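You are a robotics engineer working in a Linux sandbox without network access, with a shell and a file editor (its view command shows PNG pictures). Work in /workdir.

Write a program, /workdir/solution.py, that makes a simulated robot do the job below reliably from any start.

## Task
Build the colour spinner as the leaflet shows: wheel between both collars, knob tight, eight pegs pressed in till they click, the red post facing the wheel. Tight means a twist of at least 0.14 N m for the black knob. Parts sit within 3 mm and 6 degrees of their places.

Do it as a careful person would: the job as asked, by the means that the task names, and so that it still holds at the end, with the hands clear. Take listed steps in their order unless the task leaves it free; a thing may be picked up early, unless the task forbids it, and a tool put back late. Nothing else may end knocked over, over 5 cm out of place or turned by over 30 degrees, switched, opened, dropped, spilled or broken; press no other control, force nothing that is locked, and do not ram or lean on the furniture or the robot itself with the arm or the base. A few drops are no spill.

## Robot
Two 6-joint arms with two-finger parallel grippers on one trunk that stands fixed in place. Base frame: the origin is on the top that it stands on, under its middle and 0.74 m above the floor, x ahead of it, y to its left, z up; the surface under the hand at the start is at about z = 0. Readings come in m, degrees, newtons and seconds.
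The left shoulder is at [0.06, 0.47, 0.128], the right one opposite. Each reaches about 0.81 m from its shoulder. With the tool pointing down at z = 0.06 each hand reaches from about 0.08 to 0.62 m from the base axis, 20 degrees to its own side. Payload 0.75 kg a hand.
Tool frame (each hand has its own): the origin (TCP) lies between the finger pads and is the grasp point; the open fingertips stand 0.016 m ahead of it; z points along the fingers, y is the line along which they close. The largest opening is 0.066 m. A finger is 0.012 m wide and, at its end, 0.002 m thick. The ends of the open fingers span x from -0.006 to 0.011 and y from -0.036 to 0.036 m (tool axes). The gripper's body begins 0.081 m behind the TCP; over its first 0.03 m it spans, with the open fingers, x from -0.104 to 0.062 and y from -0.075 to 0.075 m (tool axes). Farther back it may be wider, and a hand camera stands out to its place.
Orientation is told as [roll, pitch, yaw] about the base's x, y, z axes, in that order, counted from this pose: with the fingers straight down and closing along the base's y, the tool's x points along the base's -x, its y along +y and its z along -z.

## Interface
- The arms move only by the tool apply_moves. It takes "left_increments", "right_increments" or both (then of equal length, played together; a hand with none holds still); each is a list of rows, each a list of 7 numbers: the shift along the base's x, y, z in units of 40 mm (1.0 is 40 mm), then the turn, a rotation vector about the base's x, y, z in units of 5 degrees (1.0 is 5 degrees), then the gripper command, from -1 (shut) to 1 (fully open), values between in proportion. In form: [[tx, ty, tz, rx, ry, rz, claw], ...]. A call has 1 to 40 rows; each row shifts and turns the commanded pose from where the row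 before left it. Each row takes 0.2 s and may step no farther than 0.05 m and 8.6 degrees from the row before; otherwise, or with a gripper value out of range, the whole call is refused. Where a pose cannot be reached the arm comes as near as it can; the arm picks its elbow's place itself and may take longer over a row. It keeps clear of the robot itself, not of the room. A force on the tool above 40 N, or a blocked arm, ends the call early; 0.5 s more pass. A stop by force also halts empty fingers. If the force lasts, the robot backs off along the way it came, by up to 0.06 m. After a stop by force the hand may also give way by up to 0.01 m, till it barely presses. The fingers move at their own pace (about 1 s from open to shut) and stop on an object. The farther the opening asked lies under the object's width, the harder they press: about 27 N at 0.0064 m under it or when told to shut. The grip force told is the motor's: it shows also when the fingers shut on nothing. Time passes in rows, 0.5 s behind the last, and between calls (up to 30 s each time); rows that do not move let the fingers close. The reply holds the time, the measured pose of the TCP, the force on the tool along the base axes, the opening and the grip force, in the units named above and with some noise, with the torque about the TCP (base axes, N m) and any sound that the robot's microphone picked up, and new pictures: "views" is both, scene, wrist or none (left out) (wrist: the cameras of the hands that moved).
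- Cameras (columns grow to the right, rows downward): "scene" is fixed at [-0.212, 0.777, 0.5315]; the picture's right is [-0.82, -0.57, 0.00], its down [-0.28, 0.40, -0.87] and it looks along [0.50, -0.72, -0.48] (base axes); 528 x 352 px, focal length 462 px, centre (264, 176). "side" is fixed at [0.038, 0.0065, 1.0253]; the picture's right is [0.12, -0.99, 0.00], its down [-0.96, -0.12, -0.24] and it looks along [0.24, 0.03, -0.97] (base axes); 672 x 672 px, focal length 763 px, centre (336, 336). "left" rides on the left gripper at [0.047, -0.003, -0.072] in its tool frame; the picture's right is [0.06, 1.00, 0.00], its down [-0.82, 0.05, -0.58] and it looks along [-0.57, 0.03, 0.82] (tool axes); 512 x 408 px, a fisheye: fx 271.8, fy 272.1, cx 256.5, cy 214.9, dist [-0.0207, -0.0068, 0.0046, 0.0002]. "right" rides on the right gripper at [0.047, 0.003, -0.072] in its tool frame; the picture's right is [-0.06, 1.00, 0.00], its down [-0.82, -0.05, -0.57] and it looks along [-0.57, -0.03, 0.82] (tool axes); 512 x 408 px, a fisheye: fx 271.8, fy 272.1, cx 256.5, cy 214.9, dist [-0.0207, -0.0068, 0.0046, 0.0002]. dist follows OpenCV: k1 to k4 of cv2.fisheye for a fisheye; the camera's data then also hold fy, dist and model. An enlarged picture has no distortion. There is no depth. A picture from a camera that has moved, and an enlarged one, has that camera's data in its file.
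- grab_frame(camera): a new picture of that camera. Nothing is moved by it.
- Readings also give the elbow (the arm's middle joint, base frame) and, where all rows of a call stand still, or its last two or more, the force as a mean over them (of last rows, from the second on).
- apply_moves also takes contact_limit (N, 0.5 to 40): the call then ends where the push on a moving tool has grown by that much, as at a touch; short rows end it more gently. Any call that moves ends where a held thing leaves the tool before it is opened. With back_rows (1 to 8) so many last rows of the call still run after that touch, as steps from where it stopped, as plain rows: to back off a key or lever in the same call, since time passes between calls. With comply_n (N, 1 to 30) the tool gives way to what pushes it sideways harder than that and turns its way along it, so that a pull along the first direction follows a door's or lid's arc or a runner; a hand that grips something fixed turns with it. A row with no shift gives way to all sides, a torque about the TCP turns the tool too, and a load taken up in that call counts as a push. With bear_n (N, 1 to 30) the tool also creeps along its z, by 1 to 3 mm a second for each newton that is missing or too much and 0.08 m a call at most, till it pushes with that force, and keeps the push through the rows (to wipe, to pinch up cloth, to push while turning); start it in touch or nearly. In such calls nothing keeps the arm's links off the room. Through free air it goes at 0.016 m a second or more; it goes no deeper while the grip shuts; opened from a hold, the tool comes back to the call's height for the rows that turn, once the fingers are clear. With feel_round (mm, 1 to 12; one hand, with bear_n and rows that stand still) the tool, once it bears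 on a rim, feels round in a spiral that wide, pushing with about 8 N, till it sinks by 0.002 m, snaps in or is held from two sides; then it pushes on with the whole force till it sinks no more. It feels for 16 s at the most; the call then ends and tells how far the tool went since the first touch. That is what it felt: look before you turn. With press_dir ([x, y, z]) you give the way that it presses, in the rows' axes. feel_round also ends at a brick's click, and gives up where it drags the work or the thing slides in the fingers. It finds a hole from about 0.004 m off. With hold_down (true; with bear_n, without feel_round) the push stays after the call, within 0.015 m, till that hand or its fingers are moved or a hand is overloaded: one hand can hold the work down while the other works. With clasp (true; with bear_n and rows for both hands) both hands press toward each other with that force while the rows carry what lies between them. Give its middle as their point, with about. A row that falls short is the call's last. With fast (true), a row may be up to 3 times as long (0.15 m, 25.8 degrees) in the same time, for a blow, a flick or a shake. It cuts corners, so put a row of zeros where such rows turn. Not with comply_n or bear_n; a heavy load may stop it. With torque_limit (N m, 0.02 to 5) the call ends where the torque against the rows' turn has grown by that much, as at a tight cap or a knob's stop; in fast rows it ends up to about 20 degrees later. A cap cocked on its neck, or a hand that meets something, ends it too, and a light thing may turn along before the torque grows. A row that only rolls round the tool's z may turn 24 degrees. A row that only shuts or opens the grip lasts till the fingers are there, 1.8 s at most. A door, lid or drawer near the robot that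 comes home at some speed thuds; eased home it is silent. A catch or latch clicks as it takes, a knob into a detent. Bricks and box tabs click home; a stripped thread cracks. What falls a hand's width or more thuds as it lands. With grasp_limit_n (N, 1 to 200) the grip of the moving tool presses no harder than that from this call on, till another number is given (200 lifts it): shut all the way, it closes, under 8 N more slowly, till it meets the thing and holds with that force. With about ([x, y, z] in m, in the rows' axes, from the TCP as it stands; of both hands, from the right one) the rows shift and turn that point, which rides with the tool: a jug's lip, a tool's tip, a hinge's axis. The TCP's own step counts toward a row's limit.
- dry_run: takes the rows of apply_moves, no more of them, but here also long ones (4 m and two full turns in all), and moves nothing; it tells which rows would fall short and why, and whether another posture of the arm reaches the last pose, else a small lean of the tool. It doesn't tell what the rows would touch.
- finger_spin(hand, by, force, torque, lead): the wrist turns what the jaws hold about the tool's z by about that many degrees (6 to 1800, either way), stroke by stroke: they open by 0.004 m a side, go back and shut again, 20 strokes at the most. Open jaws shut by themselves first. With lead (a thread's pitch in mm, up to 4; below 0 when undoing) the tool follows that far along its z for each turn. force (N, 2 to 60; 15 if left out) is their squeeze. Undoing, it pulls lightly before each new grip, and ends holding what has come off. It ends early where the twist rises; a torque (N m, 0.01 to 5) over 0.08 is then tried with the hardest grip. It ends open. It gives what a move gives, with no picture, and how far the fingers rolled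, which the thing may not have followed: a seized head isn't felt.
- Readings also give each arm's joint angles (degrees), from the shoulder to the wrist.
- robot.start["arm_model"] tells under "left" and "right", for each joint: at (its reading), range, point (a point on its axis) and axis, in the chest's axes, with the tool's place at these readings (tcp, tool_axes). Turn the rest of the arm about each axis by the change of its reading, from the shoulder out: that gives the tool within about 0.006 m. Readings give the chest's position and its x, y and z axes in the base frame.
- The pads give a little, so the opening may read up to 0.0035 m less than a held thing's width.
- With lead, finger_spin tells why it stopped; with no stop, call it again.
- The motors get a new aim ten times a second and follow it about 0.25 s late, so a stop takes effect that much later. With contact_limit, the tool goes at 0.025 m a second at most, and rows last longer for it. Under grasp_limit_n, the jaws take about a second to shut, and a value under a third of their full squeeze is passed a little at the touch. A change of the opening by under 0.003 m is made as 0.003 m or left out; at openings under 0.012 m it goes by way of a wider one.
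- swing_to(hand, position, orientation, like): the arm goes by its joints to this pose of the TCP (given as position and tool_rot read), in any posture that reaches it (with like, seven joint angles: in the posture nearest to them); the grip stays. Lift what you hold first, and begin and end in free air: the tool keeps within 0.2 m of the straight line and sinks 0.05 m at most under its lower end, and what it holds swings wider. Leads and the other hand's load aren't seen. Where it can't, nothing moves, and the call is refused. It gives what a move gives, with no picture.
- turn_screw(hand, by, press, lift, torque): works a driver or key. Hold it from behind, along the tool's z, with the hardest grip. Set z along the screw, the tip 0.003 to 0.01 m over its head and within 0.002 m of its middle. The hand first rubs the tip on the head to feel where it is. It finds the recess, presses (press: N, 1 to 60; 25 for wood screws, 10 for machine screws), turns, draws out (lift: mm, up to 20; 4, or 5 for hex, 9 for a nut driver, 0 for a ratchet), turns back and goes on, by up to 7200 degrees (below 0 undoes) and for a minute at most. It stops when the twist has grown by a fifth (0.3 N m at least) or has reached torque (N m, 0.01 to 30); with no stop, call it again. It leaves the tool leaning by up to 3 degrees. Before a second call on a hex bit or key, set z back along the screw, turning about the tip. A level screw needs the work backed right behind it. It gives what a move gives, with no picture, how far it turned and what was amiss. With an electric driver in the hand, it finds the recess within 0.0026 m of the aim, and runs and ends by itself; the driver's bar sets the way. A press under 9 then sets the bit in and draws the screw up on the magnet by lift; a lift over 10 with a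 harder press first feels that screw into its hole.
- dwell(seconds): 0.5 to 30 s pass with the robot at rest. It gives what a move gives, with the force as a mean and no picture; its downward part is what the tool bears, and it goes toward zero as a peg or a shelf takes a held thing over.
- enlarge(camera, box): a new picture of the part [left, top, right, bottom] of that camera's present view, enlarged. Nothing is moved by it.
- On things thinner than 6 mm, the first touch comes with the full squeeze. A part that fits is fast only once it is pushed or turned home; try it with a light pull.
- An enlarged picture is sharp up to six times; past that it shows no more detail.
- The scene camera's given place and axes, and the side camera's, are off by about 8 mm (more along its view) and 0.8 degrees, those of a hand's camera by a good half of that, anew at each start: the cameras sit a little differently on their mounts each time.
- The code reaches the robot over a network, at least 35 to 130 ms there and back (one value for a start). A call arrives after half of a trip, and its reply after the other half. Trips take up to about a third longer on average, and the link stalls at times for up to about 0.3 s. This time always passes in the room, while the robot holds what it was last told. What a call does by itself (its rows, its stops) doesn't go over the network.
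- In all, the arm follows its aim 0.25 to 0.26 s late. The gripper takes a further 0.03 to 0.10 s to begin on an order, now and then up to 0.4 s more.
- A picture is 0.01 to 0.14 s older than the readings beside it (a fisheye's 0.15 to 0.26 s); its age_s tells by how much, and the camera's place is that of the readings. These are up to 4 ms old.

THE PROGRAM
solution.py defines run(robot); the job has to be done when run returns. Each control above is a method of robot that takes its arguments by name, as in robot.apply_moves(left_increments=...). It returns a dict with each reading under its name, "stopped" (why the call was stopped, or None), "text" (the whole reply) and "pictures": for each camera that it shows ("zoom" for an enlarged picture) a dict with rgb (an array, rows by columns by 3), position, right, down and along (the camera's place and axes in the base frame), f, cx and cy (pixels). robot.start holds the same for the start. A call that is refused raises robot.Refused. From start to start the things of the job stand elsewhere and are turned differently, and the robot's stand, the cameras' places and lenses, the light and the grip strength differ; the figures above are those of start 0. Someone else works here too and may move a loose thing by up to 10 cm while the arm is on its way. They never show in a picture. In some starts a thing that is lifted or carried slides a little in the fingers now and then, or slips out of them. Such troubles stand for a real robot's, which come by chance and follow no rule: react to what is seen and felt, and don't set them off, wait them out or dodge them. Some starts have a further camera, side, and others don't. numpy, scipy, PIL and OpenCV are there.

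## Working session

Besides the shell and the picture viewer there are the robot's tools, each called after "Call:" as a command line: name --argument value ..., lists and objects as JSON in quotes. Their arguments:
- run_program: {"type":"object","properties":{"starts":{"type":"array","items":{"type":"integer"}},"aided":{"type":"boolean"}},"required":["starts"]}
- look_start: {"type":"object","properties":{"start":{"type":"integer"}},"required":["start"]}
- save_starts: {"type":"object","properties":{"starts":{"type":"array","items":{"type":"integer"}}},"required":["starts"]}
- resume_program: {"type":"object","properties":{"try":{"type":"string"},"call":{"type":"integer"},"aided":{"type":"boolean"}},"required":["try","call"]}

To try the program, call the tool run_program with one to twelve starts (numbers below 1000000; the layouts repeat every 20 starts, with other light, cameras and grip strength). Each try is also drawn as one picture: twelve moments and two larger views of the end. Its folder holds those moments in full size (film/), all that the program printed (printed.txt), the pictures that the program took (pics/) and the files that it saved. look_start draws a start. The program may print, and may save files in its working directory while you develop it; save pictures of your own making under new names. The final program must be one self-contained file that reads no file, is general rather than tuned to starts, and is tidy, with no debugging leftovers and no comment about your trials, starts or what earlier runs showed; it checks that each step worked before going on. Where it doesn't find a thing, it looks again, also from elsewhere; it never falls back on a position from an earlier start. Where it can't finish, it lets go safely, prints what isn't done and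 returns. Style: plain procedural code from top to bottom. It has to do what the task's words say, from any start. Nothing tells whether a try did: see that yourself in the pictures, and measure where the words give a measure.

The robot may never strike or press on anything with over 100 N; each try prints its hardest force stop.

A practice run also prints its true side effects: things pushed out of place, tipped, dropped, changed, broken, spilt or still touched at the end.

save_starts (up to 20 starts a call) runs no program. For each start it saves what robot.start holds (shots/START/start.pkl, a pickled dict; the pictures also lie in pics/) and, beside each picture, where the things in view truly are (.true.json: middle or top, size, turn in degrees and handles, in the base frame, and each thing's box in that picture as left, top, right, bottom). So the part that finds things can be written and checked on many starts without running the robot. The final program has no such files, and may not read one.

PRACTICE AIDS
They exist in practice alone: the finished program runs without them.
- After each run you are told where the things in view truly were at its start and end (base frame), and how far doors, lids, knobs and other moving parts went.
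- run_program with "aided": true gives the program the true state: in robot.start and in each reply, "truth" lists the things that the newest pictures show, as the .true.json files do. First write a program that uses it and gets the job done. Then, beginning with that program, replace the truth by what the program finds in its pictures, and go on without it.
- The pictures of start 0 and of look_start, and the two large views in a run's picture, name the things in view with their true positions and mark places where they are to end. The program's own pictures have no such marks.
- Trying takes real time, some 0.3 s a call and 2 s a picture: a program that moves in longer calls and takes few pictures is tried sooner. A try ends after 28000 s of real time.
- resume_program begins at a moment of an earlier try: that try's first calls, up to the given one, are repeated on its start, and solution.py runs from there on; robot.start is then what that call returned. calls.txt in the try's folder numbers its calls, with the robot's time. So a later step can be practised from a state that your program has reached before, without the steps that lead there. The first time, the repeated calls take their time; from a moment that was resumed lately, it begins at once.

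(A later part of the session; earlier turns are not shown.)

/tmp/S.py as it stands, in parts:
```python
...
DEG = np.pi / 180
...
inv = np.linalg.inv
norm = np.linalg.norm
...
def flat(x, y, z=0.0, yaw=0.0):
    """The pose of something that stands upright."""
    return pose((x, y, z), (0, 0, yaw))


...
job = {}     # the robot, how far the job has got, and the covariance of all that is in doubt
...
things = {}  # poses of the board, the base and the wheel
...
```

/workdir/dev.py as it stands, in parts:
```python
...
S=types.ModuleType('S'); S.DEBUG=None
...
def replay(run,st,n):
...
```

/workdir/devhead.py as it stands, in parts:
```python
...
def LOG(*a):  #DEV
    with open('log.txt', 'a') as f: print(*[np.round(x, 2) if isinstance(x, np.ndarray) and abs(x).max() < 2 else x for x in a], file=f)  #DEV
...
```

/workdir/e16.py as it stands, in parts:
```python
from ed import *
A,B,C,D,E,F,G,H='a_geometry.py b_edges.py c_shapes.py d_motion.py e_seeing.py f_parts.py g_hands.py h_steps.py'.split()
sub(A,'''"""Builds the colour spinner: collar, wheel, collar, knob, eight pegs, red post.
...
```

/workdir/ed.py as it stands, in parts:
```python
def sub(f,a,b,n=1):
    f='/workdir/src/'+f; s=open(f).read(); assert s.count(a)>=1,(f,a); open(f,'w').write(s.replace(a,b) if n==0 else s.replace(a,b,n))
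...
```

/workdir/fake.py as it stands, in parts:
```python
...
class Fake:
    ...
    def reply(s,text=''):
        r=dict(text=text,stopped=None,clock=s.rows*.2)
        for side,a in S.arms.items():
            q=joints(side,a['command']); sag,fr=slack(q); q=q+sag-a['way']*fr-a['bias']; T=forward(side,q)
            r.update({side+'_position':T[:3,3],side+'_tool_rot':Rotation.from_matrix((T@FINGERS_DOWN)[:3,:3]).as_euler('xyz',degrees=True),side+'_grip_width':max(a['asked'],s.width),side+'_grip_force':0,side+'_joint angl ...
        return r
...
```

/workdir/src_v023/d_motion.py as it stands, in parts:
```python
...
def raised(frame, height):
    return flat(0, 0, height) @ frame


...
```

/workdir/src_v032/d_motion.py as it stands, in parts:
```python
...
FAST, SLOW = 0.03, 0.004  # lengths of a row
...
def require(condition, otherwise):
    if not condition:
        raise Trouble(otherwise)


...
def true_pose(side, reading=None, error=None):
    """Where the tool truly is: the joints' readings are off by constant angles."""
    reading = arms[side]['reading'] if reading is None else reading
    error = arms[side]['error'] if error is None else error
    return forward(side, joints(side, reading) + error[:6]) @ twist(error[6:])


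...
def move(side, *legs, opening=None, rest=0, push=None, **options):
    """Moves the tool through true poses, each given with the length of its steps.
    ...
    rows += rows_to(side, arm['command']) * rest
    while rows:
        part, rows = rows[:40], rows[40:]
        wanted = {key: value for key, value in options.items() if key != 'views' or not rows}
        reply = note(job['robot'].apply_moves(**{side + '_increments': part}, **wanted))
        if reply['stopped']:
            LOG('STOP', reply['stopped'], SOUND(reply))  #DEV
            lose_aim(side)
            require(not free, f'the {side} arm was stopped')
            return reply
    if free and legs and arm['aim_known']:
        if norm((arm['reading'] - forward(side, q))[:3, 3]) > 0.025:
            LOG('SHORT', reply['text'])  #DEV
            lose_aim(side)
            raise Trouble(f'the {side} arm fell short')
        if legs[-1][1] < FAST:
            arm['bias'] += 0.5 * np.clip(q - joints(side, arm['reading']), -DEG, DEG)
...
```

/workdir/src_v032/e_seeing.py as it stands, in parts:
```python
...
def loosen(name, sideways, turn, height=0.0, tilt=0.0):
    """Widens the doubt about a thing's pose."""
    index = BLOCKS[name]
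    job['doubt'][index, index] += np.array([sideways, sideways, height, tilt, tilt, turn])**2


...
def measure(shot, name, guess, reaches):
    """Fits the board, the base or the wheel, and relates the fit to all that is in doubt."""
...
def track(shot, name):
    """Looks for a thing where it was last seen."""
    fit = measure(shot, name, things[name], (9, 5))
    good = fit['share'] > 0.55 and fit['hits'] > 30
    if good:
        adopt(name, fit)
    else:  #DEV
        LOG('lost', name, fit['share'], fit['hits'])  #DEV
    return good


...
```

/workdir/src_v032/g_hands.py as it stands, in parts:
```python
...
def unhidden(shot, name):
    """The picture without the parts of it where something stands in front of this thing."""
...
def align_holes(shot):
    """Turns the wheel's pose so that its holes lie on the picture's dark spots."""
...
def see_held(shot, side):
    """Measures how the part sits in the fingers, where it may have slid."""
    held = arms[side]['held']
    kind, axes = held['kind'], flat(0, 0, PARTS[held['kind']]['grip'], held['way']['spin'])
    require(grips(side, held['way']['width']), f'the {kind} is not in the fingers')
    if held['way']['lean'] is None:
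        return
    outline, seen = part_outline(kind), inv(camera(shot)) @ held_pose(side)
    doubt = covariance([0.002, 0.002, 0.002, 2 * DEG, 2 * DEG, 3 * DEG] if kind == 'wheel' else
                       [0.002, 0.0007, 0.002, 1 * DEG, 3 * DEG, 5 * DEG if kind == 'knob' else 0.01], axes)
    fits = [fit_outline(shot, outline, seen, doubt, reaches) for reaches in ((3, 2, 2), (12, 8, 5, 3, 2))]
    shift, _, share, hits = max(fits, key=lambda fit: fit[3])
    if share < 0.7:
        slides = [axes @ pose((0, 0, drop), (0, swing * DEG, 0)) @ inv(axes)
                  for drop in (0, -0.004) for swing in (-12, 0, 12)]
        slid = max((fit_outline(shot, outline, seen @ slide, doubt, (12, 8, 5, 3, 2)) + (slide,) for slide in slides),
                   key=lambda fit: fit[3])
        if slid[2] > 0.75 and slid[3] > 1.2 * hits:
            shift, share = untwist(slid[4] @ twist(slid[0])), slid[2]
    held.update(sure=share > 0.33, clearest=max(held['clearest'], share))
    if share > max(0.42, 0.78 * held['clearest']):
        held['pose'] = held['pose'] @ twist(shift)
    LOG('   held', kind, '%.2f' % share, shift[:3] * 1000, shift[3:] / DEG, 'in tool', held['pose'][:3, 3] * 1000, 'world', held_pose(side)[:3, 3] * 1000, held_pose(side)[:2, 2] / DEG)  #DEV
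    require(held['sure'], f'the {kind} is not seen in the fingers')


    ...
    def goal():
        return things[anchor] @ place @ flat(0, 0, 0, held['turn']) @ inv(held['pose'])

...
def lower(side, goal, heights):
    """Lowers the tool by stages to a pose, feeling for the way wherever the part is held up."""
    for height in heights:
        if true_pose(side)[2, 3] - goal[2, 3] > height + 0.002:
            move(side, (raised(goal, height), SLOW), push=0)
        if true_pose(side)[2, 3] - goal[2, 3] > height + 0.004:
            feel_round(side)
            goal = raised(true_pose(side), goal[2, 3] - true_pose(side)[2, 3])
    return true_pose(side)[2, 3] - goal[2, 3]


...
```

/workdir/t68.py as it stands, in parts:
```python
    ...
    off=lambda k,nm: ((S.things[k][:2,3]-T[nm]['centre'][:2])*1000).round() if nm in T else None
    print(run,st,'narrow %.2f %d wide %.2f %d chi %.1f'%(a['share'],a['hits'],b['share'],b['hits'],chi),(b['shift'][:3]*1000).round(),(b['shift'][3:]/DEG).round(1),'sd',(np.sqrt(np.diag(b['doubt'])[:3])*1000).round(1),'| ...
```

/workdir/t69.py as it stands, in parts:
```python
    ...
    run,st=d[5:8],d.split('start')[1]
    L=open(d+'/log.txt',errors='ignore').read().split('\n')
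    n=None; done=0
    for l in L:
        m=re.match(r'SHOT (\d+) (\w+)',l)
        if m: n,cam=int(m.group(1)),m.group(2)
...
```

```bash
cd /workdir && cat > e17.py <<'EOF'
from ed import *
sub('e_seeing.py','''    """Looks for a thing where it was last seen."""
    fit = measure(shot, name, things[name], (9, 5))
''','''    """Looks for a thing where it was last seen, and then as far round as the calibration may be off."""
    fit = measure(shot, name, things[name], (9, 5))
    if fit['share'] < 0.7:
        wider = measure(shot, name, things[name], (20, 14, 9, 5))
        plausible = wider['shift'] @ inv(wider['doubt']) @ wider['shift'] < 30
        if plausible and wider['share'] > 0.7 and wider['hits'] > 1.3 * fit['hits']:
            LOG('wider', name, fit['share'], wider['share'])  #DEV
            fit = wider
''')
sub('g_hands.py','''                  for drop in (0, -0.004) for swing in (-12, 0, 12)]
''','''                  for drop in (0, -0.004) for swing in (-12, 0, 12)]
        slides += [flat(x, y, 0, turn * DEG) for x in (-0.012, 0, 0.012) for y in (-0.012, 0, 0.012)
                   for turn in (-6, 0, 6) if kind == 'wheel']
''')
EOF
python3 e17.py && cat > t70.py <<'EOF'
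# how often would the wider look change a track result?
from dev import *
import re
S.DEBUG=None; S.LOG=lambda *a:0
tot=0
for d in sorted(glob.glob('runs/030_*')+glob.glob('runs/033_*')):
    run,st=d[5:8],d.split('start')[1]
    L=open(d+'/log.txt',errors='ignore').read().split('\n')
    n=None; first=False
    for l in L:
        m=re.match(r'SHOT (\d+) (\w+)',l)
        if m: n,cam=int(m.group(1)),m.group(2); first=True
        m=re.match(r'(see|lost) (\w+) ([\d.]+)',l)
        if m and first:
            first=False
            if float(m.group(3))<0.7 and n>9:
                tot+=1
                name=m.group(2)
                sh=replay(run,st,n)
                S.loosen(name, 0.0015, *((4 * DEG, 0.0002, 0.2 * DEG) if name == 'wheel' else (0.3 * DEG,)))
                sh=S.unhidden(sh,name)
                if name=='wheel' and S.job['mounted']: S.align_holes(sh)
                a=S.measure(sh,name,S.things[name],(9,5)); b=S.measure(sh,name,S.things[name],(20,14,9,5))
                chi=b['shift']@inv(b['doubt'])@b['shift']
                if b['hits']>1.15*a['hits']:
                    print(run,st,n,name,l[:20],'narrow %.2f %d wide %.2f %d chi %.1f'%(a['share'],a['hits'],b['share'],b['hits'],chi),(a['shift'][:3]*1000).round(1),(b['shift'][:3]*1000).round(1),(b['shift'][3:]/DEG).round(1), 'TAKE' if chi<30 and b['share']>.7 and b['hits']>1.3*a['hits'] else '')
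print(tot)
EOF
timeout 550 python3 t70.py 2>&1 | cut -c1-200 | head -50
```

```text
033 218 10 base lost base 0.34920634 narrow 0.35 66 wide 0.84 154 chi 13.5 [0.1 0.9 0.9] [  0.4 -13.6   0. ] [0.1 0.1 2. ] TAKE
033 218 19 base lost base 0.32954545 narrow 0.33 58 wide 0.95 172 chi 20.3 [-0.3  1.1  0. ] [ 0.1 15.7  0.3] [-0.1  0.2 -2.3] TAKE
033 218 26 base lost base 0.26315789 narrow 0.26 50 wide 0.78 146 chi 19.5 [-1.   1.3  0.3] [ -0.2 -15.8   0.2] [0.1 0.  2.1] TAKE
94
```

```bash
cd /workdir && python3 - <<'EOF'
L=open('runs/033_start221/log.txt',errors='ignore').read().split('\n')
i=[k for k,l in enumerate(L) if l.startswith('CHECK 13')][0]
for l in L[i:]:
    if l.startswith(('PICK','TROUBLE','   held','   hover','  BEAR','  POST','STOP','CHECK','   seated','   refit','   pick','   putt','SHOT')): print(l[:230])
    elif l.startswith('  move'): print(l[:150])
EOF
```

```text
CHECK 13 call 338
  move r 908.5 [221.   35.9 186.6] miss [0.3 0.  0.2] [-0.1  0.  -0.1  0.2  0.1 -0.4] dq [ 3.9 -0.2  0.2 -6.6 -1.6 20.2] F [1.4 4.4 0.3] M [-5.  6.  3
SHOT 142 right
   seated post [0.3 0.2 2. ] 0.00 0.00
  move r 913.4 [ 288.8 -133.4  236.6] miss [ 0.3 -0.1  0.6] [-0.1 -0.2  0.1  0.2 -0.2 -0.1] dq [-16.1 -11.6   5.2  -1.1  26.4  59.3] F [ 0.   1.2 -0.6
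SHOT 143 right
PICK post left lean 35 spin 0 yaw 4 merit 0.71  [ 0. -0.  1.]
  move r 915.7 [ 363.6 -321.4  195.1] miss [-0.4 -1.4 -0.9] [-0.2 -0.3  0.6  0.  -0.5 -0.2] dq [-29.4 -12.7  23.6  -0.3 -10.7 -29.4] F [2.4 2.  1.8] M
  move l 921.4 [326.2 -45.7 110.7] miss [-0.6  1.1 -1. ] [ 0.  -0.3  0.7 -0.1 -0.3 -0.1] dq [-57.4  50.5 -52.   34.6  -4.8 -67. ] F [ 0.6 -1.6  2.3] M
SHOT 144 left
   refit post [330.5 -45.6  14.4] [ 0. -0.  1.] 0.92
  move l 925.1 [325.  -46.8  75.7] miss [-1.1 -0.9  1. ] [-0.1 -0.1 -0.1 -0.3  0.   0.4] dq [ 0.   0.4  6.3  1.  -6.9 -1.9] F [-0.1 -0.3  1.3] M [ 9. 
SHOT 145 left
   refit post [330.5 -45.7  14.7] [ 0. -0.  1.] 0.95
   pick miss [ 0.5 -0.9 -1.1]
  move l 927.1 [325.2 -45.8  73.7] miss [ 0.1  1.  -2. ] [-0.   0.   0.4  0.2 -0.2 -0.1] dq [0. 0. 0. 0. 0. 0.] F [0.3 0.3 2.6] M [2. 4. 2.] lead [-0.
  move l 930.0 [324.1 -45.5 103. ] miss [-1.1  0.3 -0.7] [-0.  -0.1  0.3 -0.2 -0.1 -0. ] dq [ 0.  -1.4 -3.3 -0.8  3.8  2.8] F [-0.2 -0.4 -1.9] M [-3. 
SHOT 146 left
   held post 1.00 [ 0.8 -0.1 -0.2] [-0.  -0.3 -0. ] in tool [28.8 -0.3 52.1] world [330.  -45.3  43.7] [ 0.  -0.1]
   putting 0.73
  move l 938.1 [344.9 155.8 189. ] miss [ 1.5  1.6 -0.3] [ 0.1  0.2 -0.4  0.5  0.3 -0.1] dq [ 37.3 -14.9   9.3 -61.3  33.8 209.8] F [ 3.6 -3.4  1.1] M
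SHOT 147 left
   held post 0.70 [ 1.3 -0.1 -0.1] [-0.   0.6  0. ] in tool [28.8 -0.3 52.1] world [339.3 155.1 129.7] [-0.2 -0.4]
  move l 941.8 [346.1 155.4 103.1] miss [2.2 0.6 2.8] [-0.  -0.1 -0.7  0.6  0.4  0.1] dq [  0.    3.2  12.    1.  -13.9   6.9] F [ 2.8 -2.1  0.1] M [4
SHOT 148 left
   held post 0.71 [ 0.3 -0.  -3. ] [-0.1  1.7  0.1] in tool [28.8 -0.3 52.1] world [341.  154.3  43.8] [-0.7 -0. ]
   hover miss [-2.8 -0.3  2.7]
  move l 944.3 [346.1 155.5 100. ] miss [ 2.   0.8 -0.3] [ 0.1  0.1 -0.2  0.3 -0.1  0. ] dq [ 0.   0.1  0.6 -0.6 -0.4 -0.2] F [ 2.5 -2.4 -0.1] M [1. 4
SHOT 149 left
   held post 0.74 [-0.4 -0.1 -3.2] [-0.1  0.9  0. ] in tool [28.8 -0.3 52.1] world [340.7 154.4  40.7] [-0.4 -0.1]
   hover miss [-2.3 -0.3 -0.4]
  move l 946.8 [343.9 155.3  99.7] miss [-0.4  0.5 -0.7] [-0.1 -0.2  0.3  0.3 -0.3  0. ] dq [-0.1 -0.1  0.2 -0.3  0.1  0. ] F [ 2.9 -3.   0.3] M [5. 5
SHOT 150 left
   held post 0.70 [ 0.1 -0.  -2.7] [-0.1  2.1  0.1] in tool [28.8 -0.3 52.1] world [338.5 154.2  40.3] [-0.4 -0.1]
   hover miss [-0.2 -0.4 -0.7]
  move l 948.3 [348.6 156.5  97.1] miss [ 4.5  1.4 12. ] [ 0.8 -1.1 -0.6 -0.8  0.7 -0.1] dq [ 0.1  1.1  1.1 -0.2 -1.8  1. ] F [ 3.5  0.7 18.1] M [21. 
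  BEAR 965.2 [348.9 157.3  96. ] part [342.7 155.9  36.8] [0.6 0.8 5.1] the left tool went since the first touch: [0.0001, 0.0007, -0.0015]
TROUBLE the post does not enter its socket
  move l 968.2 [349.8 153.9 193.7] miss [ 0.9 -3.4  4.5] [-0.3  0.1 -1.2  0.   0.2  0.4] dq [  0.   -3.7 -12.   -1.5  14.1  -7.2] F [-0.5  0.5 -1.8] M
  move r 970.3 [ 362.2 -323.3  195.6] miss [ 0.  0. -0.] [0. 0. 0. 0. 0. 0.] dq [0. 0. 0. 0. 0. 0.] F [0.  0.1 0.4] M [ 3. -2.  0.] lead [-0.1  0.1 -0
  move l 975.7 [364.  379.5 195.4] miss [ 0.  -0.5 -0.6] [-0.   0.1 -0.  -0.1  0.   0.2] dq [  19.2  -35.3   41.5   27.5  -27.8 -143. ] F [ 2.9 -1.1  
  move r 979.6 [218.8  36.5 186.5] miss [-2.3 -0.2  0.1] [ 0.2 -0.1  0.   0.1  0.2 -0. ] dq [ 46.1  25.5 -30.1   1.  -15.  -29. ] F [-1.5 -3.2 -0.7] M
SHOT 151 right
   seated post [0.2 0.2 1.6] 0.00 0.00
   putting 0.73
  move r 982.9 [ 362.8 -319.8  195.3] miss [-1.1  0.2 -0.7] [ 0.2  0.1  0.1 -0.1  0.2  0.2] dq [-45.9 -24.6  29.1  -1.2  15.3  29.4] F [-2.5 -1.4 -1.2
  move l 988.9 [344.5 155.  190.4] miss [1.4 0.9 1.1] [ 0.2 -0.1 -0.1  0.1 -0.  -0.2] dq [-19.9  34.5 -39.2 -26.9  26.2 144.2] F [-2.9  2.7 -1.4] M [ 
SHOT 152 left
   held post 0.77 [10.8  0.  -2.6] [  0.1 -10.3   0.1] in tool [28.8 -0.3 52.1] world [339.  153.8 131.1] [-0.3  0. ]
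  move l 992.7 [343.6 154.3 101.1] miss [-0.2 -0.   0.8] [-0.1 -0.3  0.2  0.2 -0.2  0.1] dq [ -0.1   3.6  11.6   1.4 -13.4   7. ] F [ 3.7 -2.5 -1.7] M
SHOT 153 left
   held post 0.81 [10.7  0.1 -2.4] [  0.1 -10.9   0.2] in tool [21.4 -0.3 60.2] world [327.8 150.7  39.3] [10.2  2.5]
   hover miss [10.7  0.5 -1.7]
  move l 995.4 [343.2 154.3 104.6] miss [ 0.6 -0.  -0.1] [ 0.   0.2 -0.3  0.   0.2 -0.1] dq [-3.1 -5.4  4.7  6.9 -7.6 -2.9] F [ 2.8 -4.   0.1] M [2. 5
SHOT 154 left
   held post 0.83 [ 0.6  0.1 -0.2] [0.1 1.1 0.1] in tool [20.9 -0.3 60.6] world [338.1 153.4  40.6] [-1.1 -0.2]
   hover miss [ 0.  -0.1 -0.3]
  move l 996.9 [344.7 154.7  89.4] miss [ 0.3  0.2 -0.3] [ 0.1 -0.2  0.4 -0.1 -0.5  0.1] dq [ 0.4  1.6  0.7 -0.7 -1.3  1.2] F [0.  0.3 1.1] M [7. 1. 1
  move l 998.4 [345.5 154.9  82.1] miss [1.  0.4 0.2] [-0.2 -0.  -0.3  0.8  0.1 -0. ] dq [-0.1  0.8  0.3  0.  -0.7  0.3] F [ 0.5 -1.6 16.2] M [-1. 18.
  POST 8 [1.1 0.4 0.3] [ 0.5 -1.6 16.2]
  move l 999.6 [347.6 156.2  81.5] miss [ 3.   1.7 -0.4] [-0.2 -0.1 -0.2  1.5 -0.4  0.4] dq [ 0.2  0.   0.3 -0.8 -0.1  0. ] F [-0.3 -4.7 20. ] M [-24.
  POST 14 [ 3.1  1.7 -0.3] [-0.3 -4.7 20. ]
  move l 1000.7 [347.6 156.1  81.6] miss [-0.  -0.1  0.2] [ 0.  -0.1  0.  -0.1 -0.1  0. ] dq [ 0. -0.  0.  0.  0.  0.] F [ 0.5 -0.9  6.2] M [ 0. -4.  
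  move l 1002.5 [347.6 156.4  80.8] miss [ 0.   0.3 -0.9] [0.  0.1 0.  0.  0.  0.1] dq [0. 0. 0. 0. 0. 0.] F [-0.6 -0.2  0.4] M [5. 3. 3.] lead [ 0.2 
  move l 1004.5 [347.1 156.6 131.3] miss [-0.5  0.2  0.6] [-0.  -0.1  0.1  0.   0.1 -0.2] dq [ 0.  -2.8 -5.4  0.   7.8 -2.5] F [ 0.4  0.4 -1.9] M [-3.
  move l 1009.4 [249.2 131.2 233.9] miss [ 1.1  0.8 -2.2] [0.1 0.3 0.1 0.1 0.1 0.1] dq [ -21.8  -18.4    3.5   17.8    0.2 -117. ] F [ 1.5 -1.6  0.1] 
SHOT 155 left
   seated post [0.2 0.3 0.1] 1.00 1.00
CHECK 14 call 367
  move l 1010.7 [249.1 131.2 234.1] miss [-0.1  0.   0.2] [-0. -0. -0. -0.  0. -0.] dq [0. 0. 0. 0. 0. 0.] F [ 1.3 -2.  -0.9] M [-3.  3. -3.] lead [-0
  move r 1011.9 [ 365.1 -319.8  196.6] miss [ 0. -0.  0.] [0. 0. 0. 0. 0. 0.] dq [0. 0. 0. 0. 0. 0.] F [-1.1 -0.1 -0.8] M [1. 2. 6.] lead [-0.3  0.2 -
  move l 1014.6 [361.7 379.4 197.3] miss [-2.3 -0.6  1.3] [-0.2 -0.5  0.3 -0.1  0.   0.1] dq [ 44.5 -13.4  23.2  -0.3 -10.2 -30.6] F [0.9 0.  1. ] M [
```

```bash
cd /workdir && for s in 216 218 220 221; do echo == $s; cat runs/032_start$s/printed.txt | head; grep -a -i "stop" runs/032_start$s/calls.txt | cut -c1-220 | head -20; done; head -5 runs/032_start216/calls.txt | cut -c1-250
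```

```text
== 216
Trouble: the left arm was stopped.
The colour spinner is built.
== 218
The colour spinner is built.
== 220
The colour spinner is built.
== 221
Trouble: the left arm was stopped.
The colour spinner is built.
1 1.0 s swing_to
2 1.8 s swing_to
3 3.5 s apply_moves
4 6.0 s apply_moves
5 10.0 s apply_moves
```

```bash
cd /workdir && cat > t71.py <<'EOF'
import glob,re,numpy as np,collections
rej=collections.defaultdict(list); tot=collections.Counter()
for d in sorted(glob.glob('runs/02[679]_*')+glob.glob('runs/03[03]_*')):
    cl=0;n=0
    for l in open(d+'/log.txt',errors='ignore'):
        if l.startswith('PICK'): cl=0
        m=re.match(r'SHOT (\d+)',l)
        if m: n=int(m.group(1))
        m=re.match(r'\s+held (\w+) ([\d.]+) \[(.*?)\] \[(.*?)\]',l)
        if m:
            k,s=m.group(1),float(m.group(2)); cl=max(cl,s); tot[k]+=1
            sh=np.array(m.group(3).split(),float)
            if s<=max(.42,.78*cl): rej[k].append((d[5:],n,s,cl,sh))
for k in tot:
    print(k,tot[k],len(rej[k]),'big',sum(np.linalg.norm(r[4])>1.5 for r in rej[k]))
    for r in rej[k]:
        if np.linalg.norm(r[4])>1.5 and r[2]>0.55: print('   ',*r)
EOF
python3 t71.py | cut -c1-150 | head -70
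```

```text
collar 345 0 big 0
wheel 168 6 big 6
knob 263 7 big 0
peg 2049 120 big 5
    026_start15 106 0.76 1.0 [-1.4 -2.4 -4.9]
    030_start171 92 0.78 1.0 [-0.3 -0.6 -1.4]
    033_start221 93 0.76 1.0 [-0.3 -0.3 -1.8]
post 210 9 big 4
    033_start221 148 0.71 1.0 [ 0.3 -0.  -3. ]
    033_start221 149 0.74 1.0 [-0.4 -0.1 -3.2]
    033_start221 150 0.7 1.0 [ 0.1 -0.  -2.7]
    033_start221 152 0.77 1.0 [10.8  0.  -2.6]
```

```bash
cd /workdir && grep -a "^STOP" runs/02[3-9]_*/log.txt runs/03[0-3]_*/log.txt | grep -av torque | cut -c1-260 | head -40
```

```text
runs/023_start14/log.txt:STOP stopped in row 4 (left hand): the held thing left the tool; the commanded pose is now the measured one stopped in row 4 (left hand): the held thing left the tool; the commanded pose is now the measured one
runs/023_start4/log.txt:STOP stopped in row 6 (right hand): the held thing left the tool; the commanded pose is now the measured one stopped in row 6 (right hand): the held thing left the tool; the commanded pose is now the measured one
runs/024_start14/log.txt:STOP stopped in row 7 (right hand): the held thing left the tool; the commanded pose is now the measured one stopped in row 7 (right hand): the held thing left the tool; the commanded pose is now the measured one
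runs/024_start14/log.txt:STOP stopped in row 11 (right hand): the held thing left the tool; the commanded pose is now the measured one stopped in row 11 (right hand): the held thing left the tool; the commanded pose is now the measured one
runs/024_start14/log.txt:STOP stopped in row 5 (right hand): the held thing left the tool; the commanded pose is now the measured one stopped in row 5 (right hand): the held thing left the tool; the commanded pose is now the measured one
runs/024_start14/log.txt:STOP stopped in row 12 (right hand): the held thing left the tool; the commanded pose is now the measured one stopped in row 12 (right hand): the held thing left the tool; the commanded pose is now the measured one
runs/024_start14/log.txt:STOP stopped in row 1 (right hand): the held thing left the tool; the commanded pose is now the measured one stopped in row 1 (right hand): the held thing left the tool; the commanded pose is now the measured one
runs/024_start18/log.txt:STOP stopped in row 21 (right hand): the held thing left the tool; the commanded pose is now the measured one stopped in row 21 (right hand): the held thing left the tool; the commanded pose is now the measured one
runs/025_start0/log.txt:STOP stopped in row 9 (left hand): the force on the tool passed its limit at 48 N (the readings are from after the stop); the commanded pose is now the measured one stopped in row 9 (left hand): the force on the tool passed its limit at
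runs/025_start0/log.txt:STOP DROPPED 
runs/025_start0/log.txt:STOP DROPPED 
runs/025_start0/log.txt:STOP DROPPED 
runs/025_start0/log.txt:STOP DROPPED heard: thud
runs/025_start0/log.txt:STOP DROPPED 
runs/025_start0/log.txt:STOP DROPPED 
runs/025_start0/log.txt:STOP DROPPED 
runs/025_start0/log.txt:STOP DROPPED heard: thud
runs/025_start0/log.txt:STOP DROPPED heard: thud
runs/025_start0/log.txt:STOP DROPPED 
runs/025_start0/log.txt:STOP DROPPED 
runs/025_start1/log.txt:STOP DROPPED 
runs/025_start1/log.txt:STOP DROPPED 
runs/025_start1/log.txt:STOP DROPPED 
runs/025_start1/log.txt:STOP DROPPED heard: thud
runs/025_start1/log.txt:STOP DROPPED heard: thud
runs/025_start1/log.txt:STOP DROPPED 
runs/025_start1/log.txt:STOP DROPPED heard: thud
runs/025_start1/log.txt:STOP DROPPED heard: thud
runs/025_start1/log.txt:STOP DROPPED 
runs/025_start1/log.txt:STOP DROPPED 
runs/025_start1/log.txt:STOP DROPPED heard: thud
runs/025_start10/log.txt:STOP DROPPED 
runs/025_start10/log.txt:STOP DROPPED 
runs/025_start10/log.txt:STOP DROPPED heard: thud
runs/025_start10/log.txt:STOP DROPPED 
runs/025_start10/log.txt:STOP DROPPED 
runs/025_start10/log.txt:STOP DROPPED 
runs/025_start10/log.txt:STOP DROPPED 
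runs/025_start10/log.txt:STOP DROPPED 
runs/025_start10/log.txt:STOP DROPPED 
```

```bash
cd /workdir && grep -a "^STOP" runs/02[0-9]_*/log.txt runs/03[0-3]_*/log.txt | grep -av "torque\|DROPPED\|left the tool" | cut -c1-200 | head -20; grep -a -B8 -A3 "passed its limit at 48" runs/025_start0/log.txt | cut -c1-260 | head -30; ls runs/032_start218 | head -30 | tr '\n' ' '; ls runs/032_start218/pics | head -5; ls runs/032_start218/pics | wc -l
```

```text
runs/025_start0/log.txt:STOP stopped in row 9 (left hand): the force on the tool passed its limit at 48 N (the readings are from after the stop); the commanded pose is now the measured one stopped in 
runs/026_start0/log.txt:STOP stopped in row 9 (left hand): the force on the tool passed its limit at 45 N (the readings are from after the stop); the commanded pose is now the measured one stopped in 
runs/026_start102/log.txt:STOP stopped in row 5 (right hand): the arm was blocked (upper arm on something outside); the commanded pose is now the measured one the right upper arm leant on something, u
runs/026_start102/log.txt:STOP stopped in row 2 (right hand): the arm was blocked (upper arm on something outside); the commanded pose is now the measured one the right upper arm leant on something, u
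runs/026_start102/log.txt:STOP stopped in row 3 (right hand): the arm was blocked (upper arm on something outside); the commanded pose is now the measured one the right upper arm leant on something, u
runs/026_start102/log.txt:STOP stopped in row 3 (right hand): the arm was blocked; the commanded pose is now the measured one the right upper arm leant on something, up to 28 N | stopped in row 3 (rig
runs/026_start102/log.txt:STOP stopped in row 2 (right hand): the arm was blocked; the commanded pose is now the measured one the right upper arm leant on something, up to 28 N | stopped in row 2 (rig
runs/026_start102/log.txt:STOP stopped in row 2 (right hand): the arm was blocked (upper arm on something outside); the commanded pose is now the measured one the right upper arm leant on something, u
runs/027_start120/log.txt:STOP stopped in row 9 (left hand): the force on the tool passed its limit at 45 N (the readings are from after the stop); the commanded pose is now the measured one stopped i
runs/027_start125/log.txt:STOP stopped in row 25 (left hand): the force on the tool passed its limit at 50 N (the readings are from after the stop); the commanded pose is now the measured one stopped 
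  move l 109.4 [297.3 152.6 128.6] miss [0.2 0.2 0. ] [ 0.   0.  -0.   0.   0.1 -0.1] dq [-0.1 -0.1  0.  -0.   0.1 -0.5] F [ 1.   1.3 -1.1] M [ 3.  4. -5.] lead [-0.4  0.4  0.6 -0.1 -0.3 -0.2] w 0.0314 27.2 
  move r 110.5 [210.8   5.9 186.7] miss [0.  0.1 0. ] [ 0.  0. -0. -0.  0.  0.] dq [0. 0. 0. 0. 0. 0.] F [-0.3 -1.2 -0.6] M [-3.  2. -4.] lead [ 0.1  0.5 -0.4  0.1  0.2 -0.1] w 0.0659 0.1 
SHOT 25 right
   held wheel 0.90 [-0.2  0.2  0.3] [ 0.1 -0.  -0.1] in tool [-0.3 -0.  30.6] world [296.7 152.6  96.8] [ 0.  -0.2]
see base 0.92 99 [0.1 0.  0.1] [ 0. -0.  0.] at [296.5 136.9  -0.3] -92.0 err [ 2.  -0.1  0.5 -4.5 -3.1  2.7]
   hover miss [-0.8  0.1 -0.9]
  move l 112.4 [296.5 151.5 111.3] miss [-0.5 -0.4  6.9] [ 0.  -0.8 -0.3 -0.2  0.5 -0.2] dq [ 0.1  1.4  2.6 -0.1 -4.2  0.1] F [-3.   2.  12.8] M [18.  7.  3.] lead [ 0.1  1.2  0.9 -0.2 -0.8  0.5] w 0.0314 27.0 
  BEAR 129.1 [296.4 149.7 110.5] part [297.  149.9  79.9] [8.6 3.3 8.2] the left tool went since the first touch: [-0.0002, -0.0017, -0.0005]
STOP stopped in row 9 (left hand): the force on the tool passed its limit at 48 N (the readings are from after the stop); the commanded pose is now the measured one stopped in row 9 (left hand): the force on the tool passed its limit at 48 N (the readings are 
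  BEAR 149.3 [299.4 151.9  63.1] part [299.7 151.6  32.5] [-0.7 -0.1  2.1] the left tool went since the first touch: [0.0026, 0.002, -0.045] | stopped in row 5 (left hand): it sank and bears again, or is held from two sides; the commanded pose is now the measu
  move l 150.9 [299.3 152.4  63.1] miss [-0.1  0.5  0. ] [-0.   0.  -0.1  0.1  0.2 -0.1] dq [0. 0. 0. 0. 0. 0.] F [-0.2  1.2 -0.6] M [-2. -4. -4.] lead [ 0.   0.9  0.6 -0.1 -0.2  0.1] w 0.0496 0.0 
  move l 153.9 [300.6 149.3 160.7] miss [ 1.3 -3.2  7.6] [-0.  -0.5 -0.8 -0.1  0.   0.1] dq [  0.   -5.8 -10.1  -0.1  15.9   0.2] F [ 0.1  0.8 -1.6] M [-1. -5. -1.] lead [ 0.2 -0.2  0.3 -0.3  0.1  0.2] w 0.0496 0.1 
calls.txt film film.png pics printed.txt solution.py 000_left.json
000_left.png
000_right.json
000_right.png
000_scene.json
334
```

```bash
cd /workdir && for d in 026_start0 027_start120 027_start125; do echo == $d; grep -a -B6 -A2 "passed its limit at" runs/$d/log.txt | cut -c1-250 | sed 's/dq \[[^]]*\]//; s/lead \[[^]]*\]//' | head -9; done
```

```text
== 026_start0
SHOT 27 right
   held wheel 0.89 [-0.1 -0.1 -0.3] [-0.  -0.  -0.1] in tool [-0.2 -0.8 29.4] world [295.7 152.3  97.3] [-0.1 -0.2]
see base 0.85 94 [ 0.3 -0.1  0.2] [ 0. -0.  0.] at [295.7 136.5  -0.4] -92.1 err [ 2.  -0.1  0.6 -4.4 -3.2  2.7]
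   hover miss [-1.   0.1 -0.3]
  move l 121.2 [296.8 150.7 109.7] miss [ 0.  -1.3  6.7] [-0.1 -0.6 -0.5 -0.1  0.5 -0.1]  F [-2.3  0.8 13.3] M [15. 10. -3.]  w 0.0314 27.0 
  BEAR 127.0 [300.3 150.1 102. ] part [299.5 149.5  72.6] [ 0.8 -0.3  0.9] the left tool went since the first touch: [0.0035, -0.0004, -0.0077] | stopped in row 5 (left hand): it sank and bears again, or is held from two sides; the commanded pose is 
STOP stopped in row 9 (left hand): the force on the tool passed its limit at 45 N (the readings are from after the stop); the commanded pose is now the measured one stopped in row 9 (left hand): the force on the tool passed its limit at 45 N (the rea
  BEAR 141.8 [298.8 152.1  63.9] part [297.9 151.5  34.5] [-0.7  1.1  0.7] the left tool went since the first touch: [-0.0015, 0.0015, -0.0367] | stopped in row 5 (left hand): it sank and bears again, or is held from two sides; the commanded pose is 
  move l 143.5 [298.6 152.4  64. ] miss [-0.2  0.3  0.1] [-0.1 -0.  -0.   0.1  0.1 -0.1]  F [-0.5  1.4  0.8] M [-4.  1. -2.]  w 0.0503 0.0 
== 027_start120
SHOT 59 right
   held wheel 0.87 [-0.1 -0.1 -0.5] [-0.1 -0.1 -0.1] in tool [ 0.5 -0.2 30.5] world [295.8 151.4  96.5] [ 0.1 -0.2]
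see base 0.90 102 [ 0.  -0.3  0.1] [ 0.  -0.   0.1] at [294.8 136.1  -0.2] -91.9 err [ 2.1 -0.   0.5 -4.5 -3.1  2.4]
   hover miss [ 0.1  0.5 -1.3]
  move l 325.1 [296.2 149.6 110.1] miss [ 0.2 -1.1  5.8] [-0.1 -0.4 -0.6  0.1  0.7 -0.2]  F [-2.   2.  12.9] M [12.  7.  0.]  w 0.0316 24.3 
  BEAR 341.9 [296.3 148.3 109.1] part [295.7 149.2  78.7] [1.1 5.9 4.4] the left tool went since the first touch: [0.0001, -0.0016, -0.001]
STOP stopped in row 9 (left hand): the force on the tool passed its limit at 45 N (the readings are from after the stop); the commanded pose is now the measured one stopped in row 9 (left hand): the force on the tool passed its limit at 45 N (the rea
  BEAR 357.6 [298.3 150.2  63. ] part [298.3 150.3  32.6] [-0.2  0.9 -0.1] the left tool went since the first touch: [0.0004, 0.0029, -0.045] | stopped in row 5 (left hand): it sank and bears again, or is held from two sides; the commanded pose is no
  move l 359.4 [299.  149.4  62.8] miss [ 0.7 -0.8 -0.2] [ 0.   0.   0.   0.  -0.3 -0. ]  F [ 1.5 -0.3  1.1] M [ 2.  5. -2.]  w 0.0505 0.0 
== 027_start125
SHOT 218 right
  move r 1758.7 [ 363.6 -320.   197.6] miss [-0.4 -0.   1.5] [ 0.1 -0.4  0.1 -0.1 -0.2  0.2]  F [-2.9  0.2 -0.7] M [-2.  0.  0.]  w 0.0659 0.1 
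  move l 1760.7 [344.1 299.6 236.4] miss [ 0.1 -0.4  0.4] [-0.1 -0.1  0.   0.1 -0.1  0. ]  F [-1.9  0.2 -1.2] M [ 3. -3.  0.]  w 0.0658 0.1 
SHOT 219 left
   spot peg [511.2 322.   16. ] [0. 0. 1.] -0 0.39 col 1.00
   spot peg [516.1 211.    6.5] [0.6 0.8 0. ] 56 0.30 col 1.00
STOP stopped in row 25 (left hand): the force on the tool passed its limit at 50 N (the readings are from after the stop); the commanded pose is now the measured one stopped in row 25 (left hand): the force on the tool passed its limit at 50 N (the r
TROUBLE the left arm was stopped
  move l 1770.6 [530.9 215.  121.5] miss [0.4 0.2 0.4] [ 0.  -0.1  0.   0.1 -0.1 -0.2]  F [-0.4  1.5  2.5] M [ -1. -23.  12.]  w 0.0427 0.0 
```

```bash
cd /workdir && cat > t72.py <<'EOF'
import glob,re,numpy as np
for d in sorted(glob.glob('runs/02[679]_*')+glob.glob('runs/03[03]_*')):
    L=open(d+'/log.txt',errors='ignore').read().split('\n')
    ck=0; out=[]
    for l in L:
        m=re.match(r'CHECK (\d+)',l)
        if m: ck=int(m.group(1)); out.append('|') if ck in(2,3,4) else 0
        if ck in (1,2,3):
            m=re.match(r'  BEAR .*first touch: \[(.*?)\]',l)
            if m: out.append('B(%s)'%' '.join('%.1f'%(1000*float(x)) for x in m.group(1).split(',')))
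            elif l.startswith('  BEAR'): out.append('B?')
            if l.startswith('STOP'): out.append('STOP')
            if l.startswith('TROUBLE'): out.append('T')
    print(d[5:],*out)
EOF
python3 t72.py | cut -c1-200
```

```text
026_start0 B(-0.7 -2.7 -57.1) | B(3.5 -0.4 -7.7) STOP B(-1.5 1.5 -36.7) | |
026_start101 | | |
026_start102 | | B(-0.3 -1.6 -10.1) |
026_start103 B(0.0 -0.9 -7.7) B(0.0 0.0 -6.2) | | B(-0.1 0.5 -2.1) B(-0.1 -1.2 -4.7) |
026_start104 B(-0.1 -0.7 -56.2) | | |
026_start108 | B(1.4 1.9 -27.9) B(-0.1 0.1 -11.8) | |
026_start110 | | |
026_start111 B(-0.6 -0.9 0.1) | | |
026_start116 B(-2.1 -2.0 -57.2) | | B(-2.4 -3.4 -4.1) |
026_start13 | | B(0.0 -0.6 -12.0) |
026_start15 | | B(-0.3 -0.6 -8.1) |
026_start18 B(0.0 0.0 -5.4) | | |
027_start120 STOP T STOP T | STOP T B(0.1 -1.6 -1.0) STOP B(0.4 2.9 -45.0) | T B(1.2 1.4 -10.7) |
027_start121 T | STOP T | |
027_start122 STOP T STOP T B(-0.8 3.5 -0.3) | | |
027_start125 STOP T STOP T | | |
027_start127 | STOP T | STOP T T T
027_start130 STOP T STOP T
027_start132 B(-0.2 0.7 -6.0) B(-0.1 0.0 -6.3) | | STOP T |
027_start137 STOP T STOP T | STOP T | |
029_start140 STOP T B(0.1 -2.6 -56.9) | STOP T | STOP T |
029_start141 STOP T STOP T B(-0.5 -1.4 -43.9) | | B(0.2 -0.6 -5.3) |
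029_start142 STOP T | STOP T | STOP T STOP T T T |
029_start145 | | STOP T STOP T |
029_start147 STOP T STOP T B(0.0 0.1 -5.9) | | |
029_start150 STOP T STOP T | | |
029_start152 STOP T B(-0.1 -0.1 -7.4) | | STOP T B(-0.2 -0.2 -11.8) |
029_start157 | | |
030_start160 B(0.0 -1.2 -56.5) | B(1.7 1.0 -45.1) | |
030_start161 | | |
030_start162 | | STOP T |
030_start163 | | B(0.3 1.4 -7.2) B(-0.5 -2.1 -6.0) |
030_start164 B(-0.4 -2.1 -55.3) | | |
030_start165 B(-0.7 -0.5 -9.5) B(-1.4 -1.7 -1.1) | | |
030_start166 B(-1.8 -2.8 -57.1) | | |
030_start167 B(0.2 0.3 -5.3) | | B(-0.4 -1.1 -10.7) |
030_start168 B(-1.1 -1.5 -8.4) B(0.0 0.1 -21.2) | B(0.9 2.3 -29.5) B(-0.1 0.1 -7.3) | |
030_start169 B(-0.8 -1.4 -10.7) B(0.1 0.2 -22.6) | | |
030_start170 | | |
030_start171 B(-0.1 -0.1 -5.6) | | STOP T |
033_start216 B(0.0 0.0 -11.6) | | |
033_start218 B(-0.1 -0.4 -6.5) B(0.1 -0.1 -6.8) | T T B(-1.1 0.5 -1.5) T T T T B(-1.5 0.6 -1.3)
033_start220 | B(1.7 0.4 -13.2) B(0.0 -0.2 -10.2) | |
033_start221 | | |
```

```bash
cd /workdir && cat > e18.py <<'EOF'
from ed import *
sub('g_hands.py',"move(side, (raised(goal, height), SLOW), push=0)\n        if true_pose(side)[2, 3] - goal[2, 3] > height + 0.004","move(side, (raised(goal, height), SLOW), push=0, contact_limit=20)\n        if true_pose(side)[2, 3] - goal[2, 3] > height + 0.004")
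sub('g_hands.py',"if share > max(0.42, 0.78 * held['clearest']):","if share > max(0.42, (0.6 if kind == 'post' else 0.78) * held['clearest']):")
sub('d_motion.py',"require(not free, f'the {side} arm was stopped')","require(not free, reply['stopped'].partition(';')[0])")
EOF
python3 e18.py && ./build.sh xq.py && cat xq.py && python3 t28.py 1 2>&1 | tail -3 | cut -c1-200; ./build.sh xq.py
```

```text
def TRUTH(side, name): pass
  POST 8 [ 3.51  7.39 -9.91] [0 0 0]
  POST 14 [  6.22  12.98 -17.08] [0 0 0]
-- the red post 576 s 227 cpu 6.7
```

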